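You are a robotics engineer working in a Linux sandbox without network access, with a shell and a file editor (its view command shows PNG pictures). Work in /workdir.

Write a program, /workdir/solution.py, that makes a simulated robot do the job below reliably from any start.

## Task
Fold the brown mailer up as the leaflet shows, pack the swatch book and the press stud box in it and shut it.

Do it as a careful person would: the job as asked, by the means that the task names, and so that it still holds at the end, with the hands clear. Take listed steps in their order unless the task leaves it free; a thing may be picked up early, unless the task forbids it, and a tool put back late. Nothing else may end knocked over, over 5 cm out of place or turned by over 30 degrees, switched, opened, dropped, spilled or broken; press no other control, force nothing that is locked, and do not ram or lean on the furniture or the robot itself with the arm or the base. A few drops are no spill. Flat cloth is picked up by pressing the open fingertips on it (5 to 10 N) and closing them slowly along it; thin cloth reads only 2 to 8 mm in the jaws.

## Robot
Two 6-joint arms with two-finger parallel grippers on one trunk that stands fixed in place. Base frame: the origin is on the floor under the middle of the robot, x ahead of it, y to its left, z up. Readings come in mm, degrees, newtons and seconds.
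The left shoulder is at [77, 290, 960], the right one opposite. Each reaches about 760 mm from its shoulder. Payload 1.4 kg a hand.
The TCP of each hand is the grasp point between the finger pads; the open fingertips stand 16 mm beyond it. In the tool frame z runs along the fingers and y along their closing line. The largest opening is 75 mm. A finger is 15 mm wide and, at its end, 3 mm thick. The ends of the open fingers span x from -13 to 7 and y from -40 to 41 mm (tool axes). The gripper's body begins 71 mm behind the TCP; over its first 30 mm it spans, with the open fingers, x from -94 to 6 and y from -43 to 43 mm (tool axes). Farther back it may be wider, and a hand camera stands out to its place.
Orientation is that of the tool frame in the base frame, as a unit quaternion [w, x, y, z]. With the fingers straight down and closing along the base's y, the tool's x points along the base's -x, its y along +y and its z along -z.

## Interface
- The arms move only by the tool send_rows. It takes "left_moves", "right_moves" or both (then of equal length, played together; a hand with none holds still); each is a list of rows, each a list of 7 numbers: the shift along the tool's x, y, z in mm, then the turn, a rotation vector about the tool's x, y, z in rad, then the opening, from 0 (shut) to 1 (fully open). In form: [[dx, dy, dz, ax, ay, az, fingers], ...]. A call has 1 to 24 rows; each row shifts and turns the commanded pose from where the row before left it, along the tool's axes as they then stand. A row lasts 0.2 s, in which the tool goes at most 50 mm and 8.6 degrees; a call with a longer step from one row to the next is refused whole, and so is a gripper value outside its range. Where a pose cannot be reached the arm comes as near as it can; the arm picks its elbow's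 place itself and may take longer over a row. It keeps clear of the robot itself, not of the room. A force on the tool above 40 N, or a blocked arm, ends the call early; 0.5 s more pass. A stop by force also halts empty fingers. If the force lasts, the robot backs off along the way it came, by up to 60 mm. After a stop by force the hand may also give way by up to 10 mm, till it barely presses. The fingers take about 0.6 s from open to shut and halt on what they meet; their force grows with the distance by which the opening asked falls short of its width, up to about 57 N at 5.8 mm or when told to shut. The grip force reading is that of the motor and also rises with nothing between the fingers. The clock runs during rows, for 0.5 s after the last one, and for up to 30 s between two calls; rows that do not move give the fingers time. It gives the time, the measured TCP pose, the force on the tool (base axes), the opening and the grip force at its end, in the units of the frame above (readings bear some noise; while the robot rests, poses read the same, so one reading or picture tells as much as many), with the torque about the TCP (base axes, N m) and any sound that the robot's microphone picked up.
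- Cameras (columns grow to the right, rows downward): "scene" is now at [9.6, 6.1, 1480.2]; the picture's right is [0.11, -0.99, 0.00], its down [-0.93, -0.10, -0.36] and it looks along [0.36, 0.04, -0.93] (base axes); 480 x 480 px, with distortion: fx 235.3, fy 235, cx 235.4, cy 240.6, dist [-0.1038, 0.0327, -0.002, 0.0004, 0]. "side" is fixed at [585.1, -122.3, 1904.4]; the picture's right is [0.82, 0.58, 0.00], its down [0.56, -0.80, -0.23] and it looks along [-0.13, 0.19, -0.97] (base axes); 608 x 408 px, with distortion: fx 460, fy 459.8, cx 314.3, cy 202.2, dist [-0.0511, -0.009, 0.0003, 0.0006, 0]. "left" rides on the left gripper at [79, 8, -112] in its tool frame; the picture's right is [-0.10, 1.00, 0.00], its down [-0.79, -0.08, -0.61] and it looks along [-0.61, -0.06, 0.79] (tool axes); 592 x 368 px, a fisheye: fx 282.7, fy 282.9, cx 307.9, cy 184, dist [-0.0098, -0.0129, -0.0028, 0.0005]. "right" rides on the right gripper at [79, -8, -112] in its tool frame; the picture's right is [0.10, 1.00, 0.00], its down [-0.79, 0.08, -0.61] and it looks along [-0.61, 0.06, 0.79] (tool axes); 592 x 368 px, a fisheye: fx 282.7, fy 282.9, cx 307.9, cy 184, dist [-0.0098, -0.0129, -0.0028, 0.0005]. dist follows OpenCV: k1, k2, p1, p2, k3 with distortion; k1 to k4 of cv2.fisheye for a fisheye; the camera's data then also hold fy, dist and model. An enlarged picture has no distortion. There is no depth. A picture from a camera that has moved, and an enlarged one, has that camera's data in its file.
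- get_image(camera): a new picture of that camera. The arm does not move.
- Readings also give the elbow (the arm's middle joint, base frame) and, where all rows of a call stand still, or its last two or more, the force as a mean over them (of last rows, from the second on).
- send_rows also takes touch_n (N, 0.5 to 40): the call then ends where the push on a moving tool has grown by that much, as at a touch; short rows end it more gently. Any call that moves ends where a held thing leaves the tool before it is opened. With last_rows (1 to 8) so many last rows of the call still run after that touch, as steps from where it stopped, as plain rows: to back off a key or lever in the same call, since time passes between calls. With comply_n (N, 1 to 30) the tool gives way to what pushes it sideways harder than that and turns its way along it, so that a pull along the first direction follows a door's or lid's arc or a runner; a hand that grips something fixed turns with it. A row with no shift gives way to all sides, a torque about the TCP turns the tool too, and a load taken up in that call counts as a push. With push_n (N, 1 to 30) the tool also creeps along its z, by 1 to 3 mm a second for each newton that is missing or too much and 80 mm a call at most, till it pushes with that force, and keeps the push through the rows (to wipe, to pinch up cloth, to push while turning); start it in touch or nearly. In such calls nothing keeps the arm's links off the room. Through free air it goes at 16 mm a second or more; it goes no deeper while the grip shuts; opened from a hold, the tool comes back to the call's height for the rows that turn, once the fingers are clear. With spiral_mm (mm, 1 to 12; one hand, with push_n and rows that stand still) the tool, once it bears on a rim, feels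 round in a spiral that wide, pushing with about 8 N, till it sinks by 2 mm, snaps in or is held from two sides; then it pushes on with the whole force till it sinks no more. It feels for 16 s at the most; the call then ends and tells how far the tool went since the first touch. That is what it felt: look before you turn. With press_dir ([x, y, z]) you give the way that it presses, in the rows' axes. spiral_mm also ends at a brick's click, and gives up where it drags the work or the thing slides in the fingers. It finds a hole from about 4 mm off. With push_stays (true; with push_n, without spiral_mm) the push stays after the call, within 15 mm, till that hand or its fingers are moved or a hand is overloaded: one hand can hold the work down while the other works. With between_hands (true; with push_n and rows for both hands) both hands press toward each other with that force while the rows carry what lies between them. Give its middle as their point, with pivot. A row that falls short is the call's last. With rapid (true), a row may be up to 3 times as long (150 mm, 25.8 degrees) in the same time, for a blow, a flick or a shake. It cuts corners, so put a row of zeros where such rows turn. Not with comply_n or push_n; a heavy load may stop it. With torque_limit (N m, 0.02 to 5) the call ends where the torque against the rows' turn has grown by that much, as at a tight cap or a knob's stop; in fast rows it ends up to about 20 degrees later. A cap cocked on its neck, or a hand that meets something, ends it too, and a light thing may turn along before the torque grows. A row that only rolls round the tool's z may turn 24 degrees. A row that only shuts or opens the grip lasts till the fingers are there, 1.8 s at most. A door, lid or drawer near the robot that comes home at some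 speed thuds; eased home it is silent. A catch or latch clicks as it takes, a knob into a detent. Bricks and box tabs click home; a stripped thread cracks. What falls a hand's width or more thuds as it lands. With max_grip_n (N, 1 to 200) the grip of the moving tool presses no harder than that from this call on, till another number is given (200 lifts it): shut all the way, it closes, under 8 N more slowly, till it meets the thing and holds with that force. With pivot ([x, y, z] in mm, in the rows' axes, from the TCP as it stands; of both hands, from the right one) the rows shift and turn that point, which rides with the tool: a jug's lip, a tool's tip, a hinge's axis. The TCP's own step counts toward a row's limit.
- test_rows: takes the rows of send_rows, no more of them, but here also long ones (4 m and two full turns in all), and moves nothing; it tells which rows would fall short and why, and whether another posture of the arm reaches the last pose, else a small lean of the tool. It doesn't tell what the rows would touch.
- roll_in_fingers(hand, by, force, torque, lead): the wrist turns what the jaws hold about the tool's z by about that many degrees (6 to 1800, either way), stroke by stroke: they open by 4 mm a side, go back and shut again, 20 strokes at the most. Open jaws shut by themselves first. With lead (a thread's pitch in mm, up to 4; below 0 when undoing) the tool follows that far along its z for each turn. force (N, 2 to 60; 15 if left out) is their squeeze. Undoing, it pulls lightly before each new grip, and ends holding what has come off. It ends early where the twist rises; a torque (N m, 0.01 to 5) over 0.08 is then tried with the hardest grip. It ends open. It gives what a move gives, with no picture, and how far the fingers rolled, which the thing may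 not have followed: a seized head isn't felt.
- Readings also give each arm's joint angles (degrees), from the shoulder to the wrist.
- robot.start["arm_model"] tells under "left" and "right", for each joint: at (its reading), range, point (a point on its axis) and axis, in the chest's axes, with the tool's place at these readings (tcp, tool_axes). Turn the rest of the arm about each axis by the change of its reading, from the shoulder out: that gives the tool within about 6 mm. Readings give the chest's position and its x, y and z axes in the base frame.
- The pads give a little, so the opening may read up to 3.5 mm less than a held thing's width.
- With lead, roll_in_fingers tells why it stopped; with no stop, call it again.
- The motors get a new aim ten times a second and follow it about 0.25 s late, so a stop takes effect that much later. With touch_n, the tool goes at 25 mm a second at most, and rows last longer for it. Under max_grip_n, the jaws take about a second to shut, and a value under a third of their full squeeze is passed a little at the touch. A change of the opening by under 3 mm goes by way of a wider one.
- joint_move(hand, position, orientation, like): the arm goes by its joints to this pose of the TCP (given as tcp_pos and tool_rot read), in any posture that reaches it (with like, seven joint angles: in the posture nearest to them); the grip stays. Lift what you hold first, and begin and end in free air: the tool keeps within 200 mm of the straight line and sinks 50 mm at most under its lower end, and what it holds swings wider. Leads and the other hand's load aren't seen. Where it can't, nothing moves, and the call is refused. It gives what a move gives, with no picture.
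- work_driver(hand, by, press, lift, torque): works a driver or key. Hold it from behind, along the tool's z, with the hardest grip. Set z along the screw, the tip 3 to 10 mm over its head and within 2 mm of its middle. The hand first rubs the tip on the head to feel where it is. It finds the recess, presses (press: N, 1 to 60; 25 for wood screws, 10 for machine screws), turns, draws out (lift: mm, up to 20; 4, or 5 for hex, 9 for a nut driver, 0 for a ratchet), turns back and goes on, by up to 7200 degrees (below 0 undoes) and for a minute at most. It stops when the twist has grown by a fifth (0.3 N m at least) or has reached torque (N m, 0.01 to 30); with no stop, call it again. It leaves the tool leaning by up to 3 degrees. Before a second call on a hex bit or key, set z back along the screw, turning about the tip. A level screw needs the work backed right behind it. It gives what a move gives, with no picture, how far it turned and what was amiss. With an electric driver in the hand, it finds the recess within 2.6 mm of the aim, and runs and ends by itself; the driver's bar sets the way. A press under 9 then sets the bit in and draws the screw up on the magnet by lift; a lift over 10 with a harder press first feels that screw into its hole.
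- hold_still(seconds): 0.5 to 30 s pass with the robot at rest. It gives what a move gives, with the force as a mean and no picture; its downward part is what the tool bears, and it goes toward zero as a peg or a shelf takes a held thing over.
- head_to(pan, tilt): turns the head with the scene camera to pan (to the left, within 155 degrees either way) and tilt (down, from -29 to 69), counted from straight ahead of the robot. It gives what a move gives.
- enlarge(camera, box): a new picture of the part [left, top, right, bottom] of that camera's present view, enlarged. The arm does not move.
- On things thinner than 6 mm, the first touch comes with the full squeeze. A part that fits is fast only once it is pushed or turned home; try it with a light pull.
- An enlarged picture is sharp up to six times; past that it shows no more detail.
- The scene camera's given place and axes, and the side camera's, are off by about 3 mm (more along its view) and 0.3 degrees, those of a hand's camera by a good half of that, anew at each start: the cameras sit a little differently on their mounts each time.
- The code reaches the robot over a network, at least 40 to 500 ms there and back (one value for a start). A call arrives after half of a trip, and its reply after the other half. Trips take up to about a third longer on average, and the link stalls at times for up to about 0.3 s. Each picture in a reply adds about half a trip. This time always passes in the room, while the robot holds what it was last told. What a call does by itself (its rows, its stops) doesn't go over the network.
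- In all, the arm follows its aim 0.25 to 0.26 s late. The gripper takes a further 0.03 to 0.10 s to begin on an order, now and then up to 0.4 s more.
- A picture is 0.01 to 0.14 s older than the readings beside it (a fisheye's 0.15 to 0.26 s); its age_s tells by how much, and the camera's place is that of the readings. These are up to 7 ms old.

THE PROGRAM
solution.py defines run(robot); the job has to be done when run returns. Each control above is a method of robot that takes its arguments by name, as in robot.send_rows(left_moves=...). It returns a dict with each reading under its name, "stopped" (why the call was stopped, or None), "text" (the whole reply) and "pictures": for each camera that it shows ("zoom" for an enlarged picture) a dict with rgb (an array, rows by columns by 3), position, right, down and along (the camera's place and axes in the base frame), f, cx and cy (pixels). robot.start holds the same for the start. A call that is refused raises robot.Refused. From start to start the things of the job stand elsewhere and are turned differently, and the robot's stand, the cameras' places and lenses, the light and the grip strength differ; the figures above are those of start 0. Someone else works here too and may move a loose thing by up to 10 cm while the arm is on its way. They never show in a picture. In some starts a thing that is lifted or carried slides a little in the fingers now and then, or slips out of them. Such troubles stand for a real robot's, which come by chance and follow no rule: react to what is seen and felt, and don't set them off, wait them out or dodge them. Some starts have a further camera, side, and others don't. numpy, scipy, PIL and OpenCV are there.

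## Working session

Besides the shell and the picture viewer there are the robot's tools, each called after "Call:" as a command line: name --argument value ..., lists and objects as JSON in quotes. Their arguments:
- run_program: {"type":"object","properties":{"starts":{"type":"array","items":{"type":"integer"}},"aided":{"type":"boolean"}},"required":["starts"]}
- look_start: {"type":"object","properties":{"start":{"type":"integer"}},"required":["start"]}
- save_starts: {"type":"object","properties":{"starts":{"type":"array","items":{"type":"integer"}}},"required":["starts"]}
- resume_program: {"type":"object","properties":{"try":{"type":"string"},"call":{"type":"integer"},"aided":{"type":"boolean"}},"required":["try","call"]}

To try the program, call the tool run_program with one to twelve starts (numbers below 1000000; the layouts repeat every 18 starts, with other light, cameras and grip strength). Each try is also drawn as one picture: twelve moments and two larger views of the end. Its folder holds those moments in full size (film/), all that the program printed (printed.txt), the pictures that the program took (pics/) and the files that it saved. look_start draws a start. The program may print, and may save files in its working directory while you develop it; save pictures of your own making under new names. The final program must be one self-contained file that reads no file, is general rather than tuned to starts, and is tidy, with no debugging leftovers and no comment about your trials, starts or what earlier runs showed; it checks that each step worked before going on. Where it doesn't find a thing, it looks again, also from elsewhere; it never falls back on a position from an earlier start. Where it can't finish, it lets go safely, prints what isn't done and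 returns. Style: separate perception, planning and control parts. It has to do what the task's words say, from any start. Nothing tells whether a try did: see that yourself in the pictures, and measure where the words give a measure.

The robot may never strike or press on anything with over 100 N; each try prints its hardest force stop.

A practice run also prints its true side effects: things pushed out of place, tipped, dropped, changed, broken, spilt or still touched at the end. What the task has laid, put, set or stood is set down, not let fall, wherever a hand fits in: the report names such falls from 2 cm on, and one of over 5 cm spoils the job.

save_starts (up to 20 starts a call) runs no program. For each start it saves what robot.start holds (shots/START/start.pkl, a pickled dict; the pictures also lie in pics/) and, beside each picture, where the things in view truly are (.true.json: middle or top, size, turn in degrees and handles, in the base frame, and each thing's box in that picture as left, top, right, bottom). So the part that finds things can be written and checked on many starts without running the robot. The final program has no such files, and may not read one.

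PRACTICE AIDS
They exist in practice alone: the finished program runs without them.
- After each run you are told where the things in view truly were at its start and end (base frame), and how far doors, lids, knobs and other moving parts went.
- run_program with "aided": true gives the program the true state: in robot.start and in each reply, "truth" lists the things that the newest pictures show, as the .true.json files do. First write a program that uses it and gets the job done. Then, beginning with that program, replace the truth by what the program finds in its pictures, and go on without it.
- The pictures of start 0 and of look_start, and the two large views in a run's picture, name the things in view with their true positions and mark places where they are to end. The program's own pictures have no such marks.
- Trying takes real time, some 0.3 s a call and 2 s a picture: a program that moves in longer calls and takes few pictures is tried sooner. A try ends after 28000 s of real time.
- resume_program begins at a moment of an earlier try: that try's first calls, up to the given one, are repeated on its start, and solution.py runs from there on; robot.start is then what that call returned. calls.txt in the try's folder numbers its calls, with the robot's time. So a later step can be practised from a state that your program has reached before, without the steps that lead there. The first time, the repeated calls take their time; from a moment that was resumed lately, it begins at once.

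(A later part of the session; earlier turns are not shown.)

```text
truly, parts that move: brown mailer right front ear turns from 90 (shut) to 0 (open) degrees: -0 at the start, -16.4 to 169 on the way, 89.5 at the end; brown mailer front wall turns from 90 (shut) to 0 (open) degrees: 0 at the start, 0 to 141.8 on the way, 85.4 at the end; brown mailer right outer wall turns from 90 (shut) to 0 (open) degrees: -0 at the start, -1.7 to 90.4 on the way, 89.5 at the end; brown mailer right wall top turns from 90 (shut) to 0 (open) degrees: 0 at the start, 0 to 98.3 on the way, 93.5 at the end; brown mailer right inner wall turns from 90 (shut) to 0 (open) degrees: 0 at the start, 0 to 109.4 on the way, 85.9 at the end; brown mailer right back ear turns from 90 (shut) to 0 (open) degrees: 0 at the start, -0.6 to 155.4 on the way, 89.5 at the end; brown mailer left inner wall turns from 90 (shut) to 0 (open) degrees: 0 at the start, 0 to 110.5 on the way, 86.3 at the end; brown mailer back wall turns from 90 (shut) to 0 (open) degrees: -0 at the start, -0 to 89.1 on the way, 89 at the end

start 44: the program ran to its end; ended at 1005 s after 446 calls; force stops 1, the hardest at 40 N; side effects: none; picture: runs/059_start44/film.png
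truly, at the start (base frame, mm): brown mailer middle [332.0, 136.0, 741.0], turned -100.0 degrees; swatch book middle [357.0, 505.0, 748.0], turned -29.0 degrees; brown mailer inside top [336.0, 135.0, 743.0], turned -100.0 degrees; press stud box middle [373.0, -166.0, 749.0], turned -59.0 degrees; brown mailer right outer wall middle [310.0, 4.0, 741.0], turned to -0.0 degrees (shut 90.0, open 0.0); brown mailer right wall top middle [304.0, -30.0, 741.0], turned to 0.0 degrees (shut 90.0, open 0.0); brown mailer right front ear middle [224.0, 26.0, 741.0], turned to -0.0 degrees (shut 90.0, open 0.0); brown mailer right inner wall middle [299.0, -63.0, 741.0], turned to 0.0 degrees (shut 90.0, open 0.0); brown mailer left inner wall middle [366.0, 334.0, 741.0], turned to 0.0 degrees (shut 90.0, open 0.0); brown mailer left wall top middle [360.0, 301.0, 741.0], turned to 0.0 degrees (shut 90.0, open 0.0); brown mailer right back ear middle [398.0, -3.0, 741.0], turned to 0.0 degrees (shut 90.0, open 0.0); brown mailer left outer wall middle [354.0, 268.0, 741.0], turned to -0.0 degrees (shut 90.0, open 0.0); brown mailer left front ear middle [266.0, 275.0, 741.0], turned to -0.0 degrees (shut 90.0, open 0.0); brown mailer front wall middle [244.0, 151.0, 741.0], turned to 0.0 degrees (shut 90.0, open 0.0); brown mailer left back ear middle [440.0, 246.0, 741.0], turned to 0.0 degrees (shut 90.0, open 0.0); brown mailer back wall middle [421.0, 121.0, 741.0], turned to -0.0 degrees (shut 90.0, open 0.0)
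truly, at the end (base frame, mm): brown mailer middle [397.0, 5.0, 741.0], turned -89.0 degrees; swatch book middle [402.0, 2.0, 751.0], turned -88.0 degrees; brown mailer inside top [401.0, 5.0, 743.0], turned -89.0 degrees; press stud box middle [399.0, 6.0, 769.0], turned -88.0 degrees; brown mailer left front ear middle [360.0, 104.0, 773.0], turned to 89.5 degrees (shut 90.0, open 0.0); brown mailer left wall top middle [395.0, 105.0, 802.0], turned to 93.3 degrees (shut 90.0, open 0.0); brown mailer right front ear middle [364.0, -96.0, 773.0], turned to 89.5 degrees (shut 90.0, open 0.0); brown mailer right wall top middle [400.0, -95.0, 802.0], turned to 93.0 degrees (shut 90.0, open 0.0); brown mailer left outer wall middle [395.0, 109.0, 772.0], turned to 89.6 degrees (shut 90.0, open 0.0); brown mailer left inner wall middle [395.0, 101.0, 772.0], turned to 86.0 degrees (shut 90.0, open 0.0); brown mailer left lid wing middle [396.0, 94.0, 778.0], turned to 98.7 degrees (shut 90.0, open 0.0); brown mailer right outer wall middle [400.0, -99.0, 772.0], turned to 89.6 degrees (shut 90.0, open 0.0)
truly, parts that move: brown mailer right outer wall turns from 90 (shut) to 0 (open) degrees: -0 at the start, -1.6 to 90.4 on the way, 89.6 at the end; brown mailer right wall top turns from 90 (shut) to 0 (open) degrees: 0 at the start, 0 to 98.9 on the way, 93 at the end; brown mailer right front ear turns from 90 (shut) to 0 (open) degrees: -0 at the start, -11.5 to 168 on the way, 89.5 at the end; brown mailer right inner wall turns from 90 (shut) to 0 (open) degrees: 0 at the start, 0 to 109.8 on the way, 86.3 at the end; brown mailer left inner wall turns from 90 (shut) to 0 (open) degrees: 0 at the start, 0 to 109.7 on the way, 86 at the end; brown mailer left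 wall top turns from 90 (shut) to 0 (open) degrees: 0 at the start, -0.8 to 98.3 on the way, 93.3 at the end; brown mailer right back ear turns from 90 (shut) to 0 (open) degrees: 0 at the start, -0.5 to 155.2 on the way, 89.5 at the end; brown mailer left outer wall turns from 90 (shut) to 0 (open) degrees: -0 at the start, -0 to 90.4 on the way, 89.6 at the end

start 63: the program ran to its end; ended at 1105 s after 526 calls; force stops 0; side effects: none; picture: runs/059_start63/film.png
truly, at the start (base frame, mm): brown mailer middle [299.0, 81.0, 741.0], turned -103.0 degrees; swatch book middle [353.0, 396.0, 748.0], turned -120.0 degrees; brown mailer inside top [303.0, 80.0, 743.0], turned -103.0 degrees; press stud box middle [409.0, -326.0, 749.0], turned 104.0 degrees; brown mailer left outer wall middle [328.0, 212.0, 741.0], turned to -0.0 degrees (shut 90.0, open 0.0); brown mailer left wall top middle [336.0, 245.0, 741.0], turned to 0.0 degrees (shut 90.0, open 0.0); brown mailer left back ear middle [413.0, 185.0, 741.0], turned to 0.0 degrees (shut 90.0, open 0.0); brown mailer left inner wall middle [343.0, 277.0, 741.0], turned to 0.0 degrees (shut 90.0, open 0.0); brown mailer right wall top middle [263.0, -83.0, 741.0], turned to 0.0 degrees (shut 90.0, open 0.0); brown mailer left front ear middle [241.0, 223.0, 741.0], turned to -0.0 degrees (shut 90.0, open 0.0); brown mailer right outer wall middle [270.0, -50.0, 741.0], turned to -0.0 degrees (shut 90.0, open 0.0); brown mailer right inner wall middle [255.0, -115.0, 741.0], turned to 0.0 degrees (shut 90.0, open 0.0); brown mailer right front ear middle [186.0, -23.0, 741.0], turned to -0.0 degrees (shut 90.0, open 0.0); brown mailer right back ear middle [358.0, -61.0, 741.0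], turned to 0.0 degrees (shut 90.0, open 0.0); brown mailer back wall middle [387.0, 61.0, 741.0], turned to -0.0 degrees (shut 90.0, open 0.0); brown mailer front wall middle [212.0, 100.0, 741.0], turned to 0.0 degrees (shut 90.0, open 0.0)
truly, at the end (base frame, mm): brown mailer middle [406.0, -11.0, 741.0], turned -84.0 degrees; swatch book middle [411.0, -15.0, 751.0], turned 97.0 degrees; press stud box middle [407.0, -5.0, 769.0], turned -84.0 degrees; mailer leaflet middle [599.0, 417.0, 873.0], turned -92.0 degrees; brown mailer right front ear middle [381.0, -114.0, 773.0], turned to 89.5 degrees (shut 90.0, open 0.0); brown mailer right wall top middle [416.0, -110.0, 802.0], turned to 92.0 degrees (shut 90.0, open 0.0); brown mailer left wall top middle [396.0, 89.0, 802.0], turned to 92.9 degrees (shut 90.0, open 0.0); brown mailer left front ear middle [360.0, 85.0, 773.0], turned to 89.5 degrees (shut 90.0, open 0.0); brown mailer right outer wall middle [416.0, -114.0, 772.0], turned to 89.6 degrees (shut 90.0, open 0.0); brown mailer left outer wall middle [395.0, 92.0, 772.0], turned to 89.6 degrees (shut 90.0, open 0.0); brown mailer right inner wall middle [416.0, -107.0, 772.0], turned to 87.3 degrees (shut 90.0, open 0.0); brown mailer left inner wall middle [396.0, 85.0, 772.0], turned to 86.4 degrees (shut 90.0, open 0.0); brown mailer right lid wing middle [415.0, -99.0, 778.0], turned to 97.9 degrees (shut 90.0, open 0.0)
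truly, parts that move: brown mailer left outer wall turns from 90 (shut) to 0 (open) degrees: -0 at the start, -0 to 90.4 on the way, 89.6 at the end; brown mailer left wall top turns from 90 (shut) to 0 (open) degrees: 0 at the start, -0.8 to 94.3 on the way, 92.9 at the end; brown mailer left back ear turns from 90 (shut) to 0 (open) degrees: 0 at the start, -4.2 to 145.1 on the way, 89.5 at the end; brown mailer left inner wall turns from 90 (shut) to 0 (open) degrees: 0 at the start, 0 to 111.2 on the way, 86.4 at the end; brown mailer right wall top turns from 90 (shut) to 0 (open) degrees: 0 at the start, 0 to 93.6 on the way, 92 at the end; brown mailer left front ear turns from 90 (shut) to 0 (open) degrees: -0 at the start, -8.6 to 146.1 on the way, 89.5 at the end; brown mailer right outer wall turns from 90 (shut) to 0 (open) degrees: -0 at the start, -2.3 to 90.4 on the way, 89.6 at the end; brown mailer right inner wall turns from 90 (shut) to 0 (open) degrees: 0 at the start, 0 to 108.9 on the way, 87.3 at the end

start 47: the program ran to its end; ended at 910 s after 445 calls; force stops 0; side effects: none; picture: runs/059_start47/film.png
truly, at the start (base frame, mm): brown mailer middle [420.0, 137.0, 741.0], turned -108.0 degrees; swatch book middle [454.0, 479.0, 748.0], turned 60.0 degrees; brown mailer inside top [424.0, 135.0, 743.0], turned -108.0 degrees; press stud box middle [447.0, -227.0, 749.0], turned 63.0 degrees; brown mailer left front ear middle [374.0, 283.0, 741.0], turned to -0.0 degrees (shut 90.0, open 0.0); brown mailer front wall middle [335.0, 163.0, 741.0], turned to 0.0 degrees (shut 90.0, open 0.0); brown mailer left outer wall middle [460.0, 264.0, 741.0], turned to -0.0 degrees (shut 90.0, open 0.0); brown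 mailer left wall top middle [471.0, 297.0, 741.0], turned to 0.0 degrees (shut 90.0, open 0.0); brown mailer left inner wall middle [481.0, 328.0, 741.0], turned to 0.0 degrees (shut 90.0, open 0.0); brown mailer left back ear middle [542.0, 230.0, 741.0], turned to 0.0 degrees (shut 90.0, open 0.0); brown mailer back wall middle [506.0, 109.0, 741.0], turned to -0.0 degrees (shut 90.0, open 0.0); brown mailer right front ear middle [298.0, 43.0, 741.0], turned to -0.0 degrees (shut 90.0, open 0.0); brown mailer right outer wall middle [380.0, 9.0, 741.0], turned to -0.0 degrees (shut 90.0, open 0.0); brown mailer left lid wing middle [625.0, 192.0, 741.0], turned to 0.0 degrees (shut 90.0, open 0.0); brown mailer right wall top middle [370.0, -24.0, 741.0], turned to 0.0 degrees (shut 90.0, open 0.0); brown mailer right back ear middle [466.0, -10.0, 741.0], turned to 0.0 degrees (shut 90.0, open 0.0)
truly, at the end (base frame, mm): brown mailer middle [398.0, -3.0, 741.0], turned -87.0 degrees; swatch book middle [403.0, -6.0, 751.0], turned -86.0 degrees; brown mailer inside top [402.0, -3.0, 743.0], turned -87.0 degrees; press stud box middle [402.0, -1.0, 769.0], turned 95.0 degrees; brown mailer right front ear middle [368.0, -105.0, 773.0], turned to 89.5 degrees (shut 90.0, open 0.0); brown mailer left wall top middle [392.0, 97.0, 802.0], turned to 92.1 degrees (shut 90.0, open 0.0); brown mailer right wall top middle [403.0, -103.0, 802.0], turned to 91.7 degrees (shut 90.0, open 0.0); brown mailer left front ear middle [356.0, 95.0, 773.0], turned to 89.5 degrees (shut 90.0, open 0.0); brown mailer left outer wall middle [391.0, 100.0, 772.0], turned to 89.6 degrees (shut 90.0, open 0.0); brown mailer right outer wall middle [404.0, -106.0, 772.0], turned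 to 89.6 degrees (shut 90.0, open 0.0); brown mailer left inner wall middle [392.0, 93.0, 772.0], turned to 87.3 degrees (shut 90.0, open 0.0); brown mailer right inner wall middle [403.0, -99.0, 772.0], turned to 87.6 degrees (shut 90.0, open 0.0); brown mailer left lid wing middle [393.0, 86.0, 778.0], turned to 95.9 degrees (shut 90.0, open 0.0); brown mailer right lid wing middle [403.0, -92.0, 778.0], turned to 97.7 degrees (shut 90.0, open 0.0)
truly, parts that move: brown mailer left front ear turns from 90 (shut) to 0 (open) degrees: -0 at the start, -3.3 to 144.2 on the way, 89.5 at the end; brown mailer front wall turns from 90 (shut) to 0 (open) degrees: 0 at the start, 0 to 136.2 on the way, 85.2 at the end; brown mailer left outer wall turns from 90 (shut) to 0 (open) degrees: -0 at the start, -0 to 90.4 on the way, 89.6 at the end; brown mailer left wall top turns from 90 (shut) to 0 (open) degrees: 0 at the start, -0.8 to 93.5 on the way, 92.1 at the end; brown mailer left inner wall turns from 90 (shut) to 0 (open) degrees: 0 at the start, 0 to 110.7 on the way, 87.3 at the end; brown mailer left back ear turns from 90 (shut) to 0 (open) degrees: 0 at the start, -4.1 to 141.3 on the way, 89.5 at the end; brown mailer back wall turns from 90 (shut) to 0 (open) degrees: -0 at the start, -0 to 91.3 on the way, 91.2 at the end; brown mailer right front ear turns from 90 (shut) to 0 (open) degrees: -0 at the start, -3 to 166.2 on the way, 89.5 at the end

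start 48: the program ran to its end; ended at 1050 s after 478 calls; force stops 0; side effects: none; picture: runs/059_start48/film.png
truly, at the start (base frame, mm): brown mailer middle [460.0, -30.0, 741.0], turned -135.0 degrees; swatch book middle [291.0, 213.0, 748.0], turned 153.0 degrees; brown mailer inside top [463.0, -32.0, 743.0], turned -135.0 degrees; press stud box middle [392.0, -276.0, 749.0], turned -4.0 degrees; brown mailer front wall middle [397.0, 34.0, 741.0], turned to 0.0 degrees (shut 90.0, open 0.0); brown mailer right front ear middle [308.0, -56.0, 741.0], turned to -0.0 degrees (shut 90.0, open 0.0); brown mailer left front ear middle [487.0, 122.0, 741.0], turned to -0.0 degrees (shut 90.0, open 0.0); brown mailer right outer wall middle [365.0, -124.0, 741.0], turned to -0.0 degrees (shut 90.0, open 0.0); brown mailer left outer wall middle [555.0, 65.0, 741.0], turned to -0.0 degrees (shut 90.0, open 0.0); brown mailer right wall top middle [341.0, -148.0, 741.0], turned to 0.0 degrees (shut 90.0, open 0.0); brown mailer left wall top middle [579.0, 89.0, 741.0], turned to 0.0 degrees (shut 90.0, open 0.0); brown mailer right inner wall middle [317.0, -171.0, 741.0], turned to 0.0 degrees (shut 90.0, open 0.0); brown mailer back wall middle [523.0, -93.0, 741.0], turned to -0.0 degrees (shut 90.0, open 0.0); brown mailer left inner wall middle [603.0, 112.0, 741.0], turned to 0.0 degrees (shut 90.0, open 0.0); brown mailer right back ear middle [433.0, -181.0, 741.0], turned to 0.0 degrees (shut 90.0, open 0.0); brown mailer left back ear middle [612.0, -3.0, 741.0], turned to 0.0 degrees (shut 90.0, open 0.0)
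truly, at the end (base frame, mm): brown mailer middle [412.0, 14.0, 741.0], turned -89.0 degrees; swatch book middle [415.0, 14.0, 751.0], turned -90.0 degrees; brown mailer inside top [416.0, 14.0, 743.0], turned -89.0 degrees; press stud box middle [415.0, 14.0, 769.0], turned -90.0 degrees; brown mailer left front ear middle [375.0, 114.0, 773.0], turned to 89.5 degrees (shut 90.0, open 0.0); brown mailer left wall top middle [411.0, 114.0, 803.0], turned to 88.4 degrees (shut 90.0, open 0.0); brown mailer left outer wall middle [411.0, 118.0, 772.0], turned to 89.5 degrees (shut 90.0, open 0.0); brown mailer right front ear middle [377.0, -86.0, 773.0], turned to 89.5 degrees (shut 90.0, open 0.0); brown mailer right wall top middle [412.0, -86.0, 803.0], turned to 87.7 degrees (shut 90.0, open 0.0); brown mailer left inner wall middle [411.0, 111.0, 773.0], turned to 90.9 degrees (shut 90.0, open 0.0); brown mailer left lid wing middle [411.0, 104.0, 778.0], turned to 95.2 degrees (shut 90.0, open 0.0)
truly, parts that move: brown mailer front wall turns from 90 (shut) to 0 (open) degrees: 0 at the start, 0 to 138.6 on the way, 84.2 at the end; brown mailer right front ear turns from 90 (shut) to 0 (open) degrees: -0 at the start, -9.1 to 167.3 on the way, 89.5 at the end; brown mailer left front ear turns from 90 (shut) to 0 (open) degrees: -0 at the start, -7.9 to 143.1 on the way, 89.5 at the end; brown mailer right outer wall turns from 90 (shut) to 0 (open) degrees: -0 at the start, -1.6 to 90.4 on the way, 89.5 at the end; brown mailer left outer wall turns from 90 (shut) to 0 (open) degrees: -0 at the start, -0 to 90.4 on the way, 89.5 at the end; brown mailer right wall top turns from 90 (shut) to 0 (open) degrees: 0 at the start, 0 to 90.9 on the way, 87.7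 at the end; brown mailer left wall top turns from 90 (shut) to 0 (open) degrees: 0 at the start, -0.8 to 90.1 on the way, 88.4 at the end; brown mailer right inner wall turns from 90 (shut) to 0 (open) degrees: 0 at the start, 0 to 110.6 on the way, 91.6 at the end

start 51: the program ran to its end; ended at 978 s after 441 calls; force stops 0; side effects: none; picture: runs/059_start51/film.png
truly, at the start (base frame, mm): brown mailer middle [317.0, 162.0, 741.0], turned -80.0 degrees; swatch book middle [387.0, 491.0, 748.0], turned -84.0 degrees; brown mailer inside top [321.0, 163.0, 743.0], turned -80.0 degrees; press stud box middle [477.0, -104.0, 749.0], turned 98.0 degrees; brown mailer left wall top middle [288.0, 327.0, 741.0], turned to 0.0 degrees (shut 90.0, open 0.0); brown mailer left inner wall middle [283.0, 360.0, 741.0], turned to 0.0 degrees (shut 90.0, open 0.0); brown mailer left outer wall middle [294.0, 294.0, 741.0], turned to -0.0 degrees (shut 90.0, open 0.0); brown mailer left back ear middle [382.0, 301.0, 741.0], turned to 0.0 degrees (shut 90.0, open 0.0); brown mailer left front ear middle [209.0, 271.0, 741.0], turned to -0.0 degrees (shut 90.0, open 0.0); brown mailer left lid wing middle [473.0, 305.0, 741.0], turned to 0.0 degrees (shut 90.0, open 0.0); brown mailer back wall middle [406.0, 177.0, 741.0], turned to -0.0 degrees (shut 90.0, open 0.0); brown mailer front wall middle [229.0, 147.0, 741.0], turned to 0.0 degrees (shut 90.0, open 0.0); brown mailer lid middle [492.0, 192.0, 741.0], turned to -0.0 degrees (shut 90.0, open 0.0); mailer leaflet middle [574.0, 543.0, 873.0], turned -79.0 degrees; brown mailer tuck flap middle [575.0, 207.0, 741.0], turned to -0.0 degrees (shut 90.0, open 0.0); brown mailer right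 back ear middle [426.0, 53.0, 741.0], turned to 0.0 degrees (shut 90.0, open 0.0)
truly, at the end (base frame, mm): brown mailer middle [402.0, -8.0, 741.0], turned -87.0 degrees; swatch book middle [407.0, -12.0, 751.0], turned 94.0 degrees; brown mailer inside top [406.0, -8.0, 743.0], turned -87.0 degrees; press stud box middle [404.0, -5.0, 769.0], turned 93.0 degrees; mailer leaflet middle [574.0, 543.0, 873.0], turned -79.0 degrees; brown mailer left wall top middle [397.0, 92.0, 802.0], turned to 93.1 degrees (shut 90.0, open 0.0); brown mailer left front ear middle [361.0, 90.0, 773.0], turned to 89.5 degrees (shut 90.0, open 0.0); brown mailer right front ear middle [372.0, -110.0, 773.0], turned to 89.5 degrees (shut 90.0, open 0.0); brown mailer right wall top middle [407.0, -108.0, 802.0], turned to 93.1 degrees (shut 90.0, open 0.0); brown mailer left outer wall middle [397.0, 95.0, 772.0], turned to 89.5 degrees (shut 90.0, open 0.0); brown mailer right outer wall middle [407.0, -112.0, 772.0], turned to 89.5 degrees (shut 90.0, open 0.0); brown mailer left inner wall middle [397.0, 88.0, 772.0], turned to 86.2 degrees (shut 90.0, open 0.0)
truly, parts that move: brown mailer left wall top turns from 90 (shut) to 0 (open) degrees: 0 at the start, -0.8 to 98.3 on the way, 93.1 at the end; brown mailer left inner wall turns from 90 (shut) to 0 (open) degrees: 0 at the start, 0 to 110.1 on the way, 86.2 at the end; brown mailer left outer wall turns from 90 (shut) to 0 (open) degrees: -0 at the start, -0 to 90.4 on the way, 89.5 at the end; brown mailer left back ear turns from 90 (shut) to 0 (open) degrees: 0 at the start, -4.6 to 144.2 on the way, 89.5 at the end; brown mailer left front ear turns from 90 (shut) to 0 (open) degrees: -0 at the start, -3.9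 to 145.1 on the way, 89.5 at the end; brown mailer left lid wing turns from 90 (shut) to 0 (open) degrees: 0 at the start, -4 to 164.8 on the way, 98.3 at the end; brown mailer back wall turns from 90 (shut) to 0 (open) degrees: -0 at the start, -0 to 89.8 on the way, 89.8 at the end; brown mailer front wall turns from 90 (shut) to 0 (open) degrees: 0 at the start, 0 to 136.6 on the way, 85.2 at the end

start 53: the program ran to its end; ended at 402 s after 182 calls; force stops 0; side effects: none; picture: runs/059_start53/film.png
truly, at the start (base frame, mm): brown mailer middle [436.0, -67.0, 742.0], turned -41.0 degrees; swatch book middle [352.0, 316.0, 748.0], turned -63.0 degrees; brown mailer inside top [439.0, -64.0, 743.0], turned -41.0 degrees; press stud box middle [365.0, -264.0, 749.0], turned 26.0 degrees; brown mailer left inner wall middle [284.0, 65.0, 742.0], turned to 0.0 degrees (shut 90.0, open 0.0); brown mailer left wall top middle [309.0, 43.0, 742.0], turned to 0.0 degrees (shut 90.0, open 0.0); brown mailer left back ear middle [399.0, 82.0, 741.0], turned to 0.0 degrees (shut 90.0, open 0.0); brown mailer left outer wall middle [335.0, 21.0, 742.0], turned to 0.0 degrees (shut 90.0, open 0.0); brown mailer front wall middle [378.0, -134.0, 742.0], turned to -0.0 degrees (shut 90.0, open 0.0); brown mailer left lid wing middle [466.0, 143.0, 742.0], turned to 0.0 degrees (shut 90.0, open 0.0); brown mailer left front ear middle [283.0, -51.0, 742.0], turned to -0.0 degrees (shut 90.0, open 0.0); brown mailer back wall middle [495.0, 1.0, 741.0], turned to 0.0 degrees (shut 90.0, open 0.0); brown mailer right front ear middle [474.0, -216.0, 742.0], turned to -0.0 degrees (shut 90.0, open 0.0); brown mailer lid middle [552.0,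 67.0, 742.0], turned to 0.0 degrees (shut 90.0, open 0.0); brown mailer right outer wall middle [537.0, -155.0, 742.0], turned to 0.0 degrees (shut 90.0, open 0.0); brown mailer right wall top middle [563.0, -177.0, 742.0], turned to 0.0 degrees (shut 90.0, open 0.0)
truly, at the end (base frame, mm): brown mailer middle [413.0, -9.0, 741.0], turned -81.0 degrees; swatch book middle [258.0, 349.0, 748.0], turned -90.0 degrees; brown mailer inside top [417.0, -8.0, 743.0], turned -81.0 degrees; press stud box middle [276.0, -344.0, 749.0], turned -45.0 degrees; brown mailer left inner wall middle [383.0, 190.0, 742.0], turned to -0.0 degrees (shut 90.0, open 0.0); brown mailer right front ear middle [361.0, -144.0, 768.0], turned to 7.6 degrees (shut 90.0, open 0.0); brown mailer right inner wall middle [443.0, -208.0, 742.0], turned to -0.0 degrees (shut 90.0, open 0.0); brown mailer left wall top middle [388.0, 157.0, 742.0], turned to 0.0 degrees (shut 90.0, open 0.0); brown mailer left front ear middle [320.0, 105.0, 766.0], turned to 0.0 degrees (shut 90.0, open 0.0); brown mailer right wall top middle [438.0, -175.0, 742.0], turned to 1.2 degrees (shut 90.0, open 0.0); mailer leaflet middle [618.0, 410.0, 873.0], turned -90.0 degrees; brown mailer left outer wall middle [393.0, 124.0, 742.0], turned to 0.5 degrees (shut 90.0, open 0.0); brown mailer right outer wall middle [433.0, -141.0, 742.0], turned to 0.1 degrees (shut 90.0, open 0.0)
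truly, parts that move: brown mailer left inner wall turns from 90 (shut) to 0 (open) degrees: 0 at the start, 0 to 0 on the way, -0 at the end; brown mailer left wall top turns from 90 (shut) to 0 (open) degrees: 0 at the start, 0 to 0.1 on the way, 0 at the end; brown mailer left back ear turns from 90 (shut) to 0 (open) degrees: 0 at the start, 0 to 0.5 on the way, 0.5 at the end; brown mailer left outer wall turns from 90 (shut) to 0 (open) degrees: 0 at the start, 0 to 0.6 on the way, 0.5 at the end; brown mailer front wall turns from 90 (shut) to 0 (open) degrees: -0 at the start, -0 to 103.3 on the way, 57.7 at the end; brown mailer left lid wing turns from 90 (shut) to 0 (open) degrees: 0 at the start, 0 to 0.4 on the way, 0.4 at the end; brown mailer left front ear turns from 90 (shut) to 0 (open) degrees: -0 at the start, -0 to -0 on the way, 0 at the end; brown mailer back wall turns from 90 (shut) to 0 (open) degrees: 0 at the start, 0 to 0 on the way, 0 at the end
```

```bash
cd /workdir; cat > tools/sum.sh <<'EOF'
#!/bin/bash
for d in /workdir/runs/$1_*; do echo "## ${d##*/}: $(grep '== CK' $d/out.txt | tail -1 | cut -c4-60) $(grep -E '^\[' $d/out.txt | tail -1 | cut -d']' -f3 | cut -c1-40)"; grep -E "!!|File|Error|stopped|short" $d/out.txt | grep -v "left the tool" | cut -c1-130; done
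EOF
chmod +x tools/sum.sh; tools/sum.sh 059
```

```text
## 059_start36: CK 4 fold the ears in call 203 t 475.3  0.50 F=90(70) B=88(77) Lo=47(52) Lt=55(
!! FAIL 218 the front and back walls do not stay upright
!! FAIL 255 the front and back walls do not stay upright
!! FAIL 350 the tabs of the left wall are not in their slots
!! GAVE UP lock the left side wall the tabs of the left wall are not in their slots
## 059_start37: CK 4 fold the ears in call 195 t 425.5  0.48 F=90(74) Lo=46 Lt=55(40) Rbe=69(56
!! FAIL 270 the tabs of the left wall are not in their slots
!! FAIL 357 the tabs of the left wall are not in their slots
!! FAIL 438 the tabs of the left wall are not in their slots
!! GAVE UP lock the left side wall the tabs of the left wall are not in their slots
## 059_start38: CK 10 shut the lid call 510 t 1142.6  0.93 lid=91
!! FAIL 365 the left hand is empty
## 059_start39: CK 4 fold the ears in call 245 t 568.7  0.58 Lo=43 Lt=55(35) Rfe=76(56) Rbe=75(
!! FAIL 68 the right hand is empty
!! FAIL 95 the right hand is empty
!! FAIL 262 the front and back walls do not stay upright
!! FAIL 294 the front and back walls do not stay upright
!! FAIL 389 the tabs of the left wall are not in their slots
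!! GAVE UP lock the left side wall the tabs of the left wall are not in their slots
## 059_start40: CK 10 shut the lid call 448 t 913.9  0.95 lid=92
## 059_start42: CK 10 shut the lid call 441 t 936.5  0.97 lid=93
!! FAIL 109 the front panel stands at 58 degrees
## 059_start44: CK 10 shut the lid call 446 t 1004.6  0.98 lid=93
  # 59 stopped in row 1 (right hand): the force on the tool passed its limit at 40 N (the readings are from after the
!! FAIL 59 a move was stopped in row 1 (right hand): the force on the tool passed its limit at 40 N (the readings are from after t
!! FAIL 343 the press stud box is not in the mailer
## 059_start47: CK 10 shut the lid call 445 t 909.4  0.94 lid=91
## 059_start48: CK 10 shut the lid call 478 t 1049.6  0.99 lid=91
!! FAIL 54 the fingers did not get round the swatch book
## 059_start51: CK 10 shut the lid call 441 t 977.6  0.96 lid=92
!! FAIL 296 the left hand is empty
## 059_start53: CK 1 slide the mailer to wh call 91 t 168.8  0.87 F=55
!! FAIL 124 the front panel stands at 55 degrees
!! FAIL 148 the front panel stands at 55 degrees
!! FAIL 172 the front panel stands at 55 degrees
!! GAVE UP fold the front wall up the front panel stands at 55 degrees
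## 059_start63: CK 10 shut the lid call 526 t 1104.9  0.95 lid=91
!! FAIL 200 the left front ear panel stands at -2 degrees
!! FAIL 234 the left front ear panel stands at -2 degrees
!! FAIL 380 the fingers did not get round the swatch book
```

```bash
cd /workdir && ls && ls tools && wc -l prog/*
```

```text
## ctx4
028: ear press on ear tops slid off (fragile; dropped). walk_under arc to 70 OK (o=64 -> rest 30). Ideas: F) overbend F,B to 140 + hold (rest~81) and roll over anyway; H) other hand pinches BOTH its ears at X=0 with light grip and strokes down.
tools/sim.py = my own offline mujoco surrogate (dev only, never in solution).
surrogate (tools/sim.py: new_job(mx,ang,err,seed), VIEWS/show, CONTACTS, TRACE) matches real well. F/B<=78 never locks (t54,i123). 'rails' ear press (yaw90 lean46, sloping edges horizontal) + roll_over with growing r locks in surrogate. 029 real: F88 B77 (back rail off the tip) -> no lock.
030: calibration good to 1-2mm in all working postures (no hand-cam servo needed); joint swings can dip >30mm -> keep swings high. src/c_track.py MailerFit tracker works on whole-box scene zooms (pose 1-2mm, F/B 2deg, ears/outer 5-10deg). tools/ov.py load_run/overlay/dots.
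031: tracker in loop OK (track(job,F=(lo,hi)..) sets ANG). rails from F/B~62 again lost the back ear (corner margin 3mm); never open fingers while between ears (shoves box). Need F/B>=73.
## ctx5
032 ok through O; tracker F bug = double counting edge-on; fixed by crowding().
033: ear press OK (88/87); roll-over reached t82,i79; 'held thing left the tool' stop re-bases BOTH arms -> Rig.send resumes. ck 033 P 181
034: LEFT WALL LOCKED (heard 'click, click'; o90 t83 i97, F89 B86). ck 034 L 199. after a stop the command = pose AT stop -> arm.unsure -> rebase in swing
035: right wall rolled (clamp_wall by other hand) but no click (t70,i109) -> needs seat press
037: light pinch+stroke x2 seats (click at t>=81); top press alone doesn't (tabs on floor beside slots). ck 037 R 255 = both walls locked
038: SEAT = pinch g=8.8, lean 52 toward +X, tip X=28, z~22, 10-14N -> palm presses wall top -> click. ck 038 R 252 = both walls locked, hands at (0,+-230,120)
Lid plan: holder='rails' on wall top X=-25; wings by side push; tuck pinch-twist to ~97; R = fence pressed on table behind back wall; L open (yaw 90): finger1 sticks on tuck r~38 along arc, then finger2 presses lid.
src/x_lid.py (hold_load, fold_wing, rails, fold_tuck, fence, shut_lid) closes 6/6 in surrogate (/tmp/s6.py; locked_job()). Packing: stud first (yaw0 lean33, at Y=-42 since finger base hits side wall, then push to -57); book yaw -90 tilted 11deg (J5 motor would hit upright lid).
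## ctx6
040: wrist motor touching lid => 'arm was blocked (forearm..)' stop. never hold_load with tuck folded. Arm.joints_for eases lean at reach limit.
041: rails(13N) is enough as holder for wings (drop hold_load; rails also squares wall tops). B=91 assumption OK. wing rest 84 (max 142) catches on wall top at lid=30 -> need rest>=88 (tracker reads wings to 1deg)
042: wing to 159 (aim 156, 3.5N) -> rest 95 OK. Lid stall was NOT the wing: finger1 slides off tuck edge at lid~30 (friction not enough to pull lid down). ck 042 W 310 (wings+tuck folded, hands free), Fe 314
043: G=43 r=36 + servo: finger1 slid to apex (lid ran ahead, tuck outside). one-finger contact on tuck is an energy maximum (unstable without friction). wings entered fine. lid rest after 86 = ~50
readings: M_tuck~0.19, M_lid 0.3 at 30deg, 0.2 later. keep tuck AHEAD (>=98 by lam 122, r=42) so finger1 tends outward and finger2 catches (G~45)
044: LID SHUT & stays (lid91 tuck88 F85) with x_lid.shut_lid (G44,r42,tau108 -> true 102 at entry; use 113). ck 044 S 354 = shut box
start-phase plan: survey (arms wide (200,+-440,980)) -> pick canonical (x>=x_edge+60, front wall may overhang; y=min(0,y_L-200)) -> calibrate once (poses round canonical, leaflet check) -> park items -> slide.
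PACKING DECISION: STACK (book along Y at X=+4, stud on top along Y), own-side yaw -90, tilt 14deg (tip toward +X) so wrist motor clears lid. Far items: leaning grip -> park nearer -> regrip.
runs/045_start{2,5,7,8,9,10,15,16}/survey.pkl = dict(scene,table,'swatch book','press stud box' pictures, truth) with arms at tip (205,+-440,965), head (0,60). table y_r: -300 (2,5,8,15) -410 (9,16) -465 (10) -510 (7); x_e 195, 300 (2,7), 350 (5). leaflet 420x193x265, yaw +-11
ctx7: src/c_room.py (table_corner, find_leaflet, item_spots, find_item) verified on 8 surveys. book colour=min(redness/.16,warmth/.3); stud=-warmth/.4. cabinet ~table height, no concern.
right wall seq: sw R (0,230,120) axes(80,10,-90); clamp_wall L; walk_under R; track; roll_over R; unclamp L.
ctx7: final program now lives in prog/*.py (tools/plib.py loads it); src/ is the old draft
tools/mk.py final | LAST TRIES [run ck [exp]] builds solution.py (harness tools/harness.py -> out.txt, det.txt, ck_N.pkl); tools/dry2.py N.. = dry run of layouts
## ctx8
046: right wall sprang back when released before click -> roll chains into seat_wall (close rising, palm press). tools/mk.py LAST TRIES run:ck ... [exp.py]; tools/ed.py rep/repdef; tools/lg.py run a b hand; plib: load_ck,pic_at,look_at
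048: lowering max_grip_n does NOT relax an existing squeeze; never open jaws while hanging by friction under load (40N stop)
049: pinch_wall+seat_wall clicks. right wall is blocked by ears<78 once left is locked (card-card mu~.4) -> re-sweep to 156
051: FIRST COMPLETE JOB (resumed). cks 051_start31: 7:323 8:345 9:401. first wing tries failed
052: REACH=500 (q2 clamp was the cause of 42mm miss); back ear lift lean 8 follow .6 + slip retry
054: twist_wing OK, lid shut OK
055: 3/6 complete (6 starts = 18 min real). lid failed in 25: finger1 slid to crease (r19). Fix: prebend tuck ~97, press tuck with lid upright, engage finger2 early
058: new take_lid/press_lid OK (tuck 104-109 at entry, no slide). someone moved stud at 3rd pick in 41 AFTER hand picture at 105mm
bak
exp
pics
prog
runs
shots
solution.py
src
start0
tools
ang.py
build.py
cal1.py
cal2.py
clear.py
dry.py
dry2.py
ed.py
elb.py
fitfk.py
geo1.py
harness.py
last.sh
lg.py
lib.py
log.py
mk.py
mont.py
ov.py
plib.py
sim.py
sum.sh
t1.py
t2.py
tab.py
tip1.py
   432 prog/a_model.py
   200 prog/b_see.py
   140 prog/c_track.py
    79 prog/d_room.py
    78 prog/e_watch.py
   158 prog/f_plan.py
   421 prog/g_folds.py
   226 prog/h_ctl.py
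   416 prog/i_job.py
  2150 total
```

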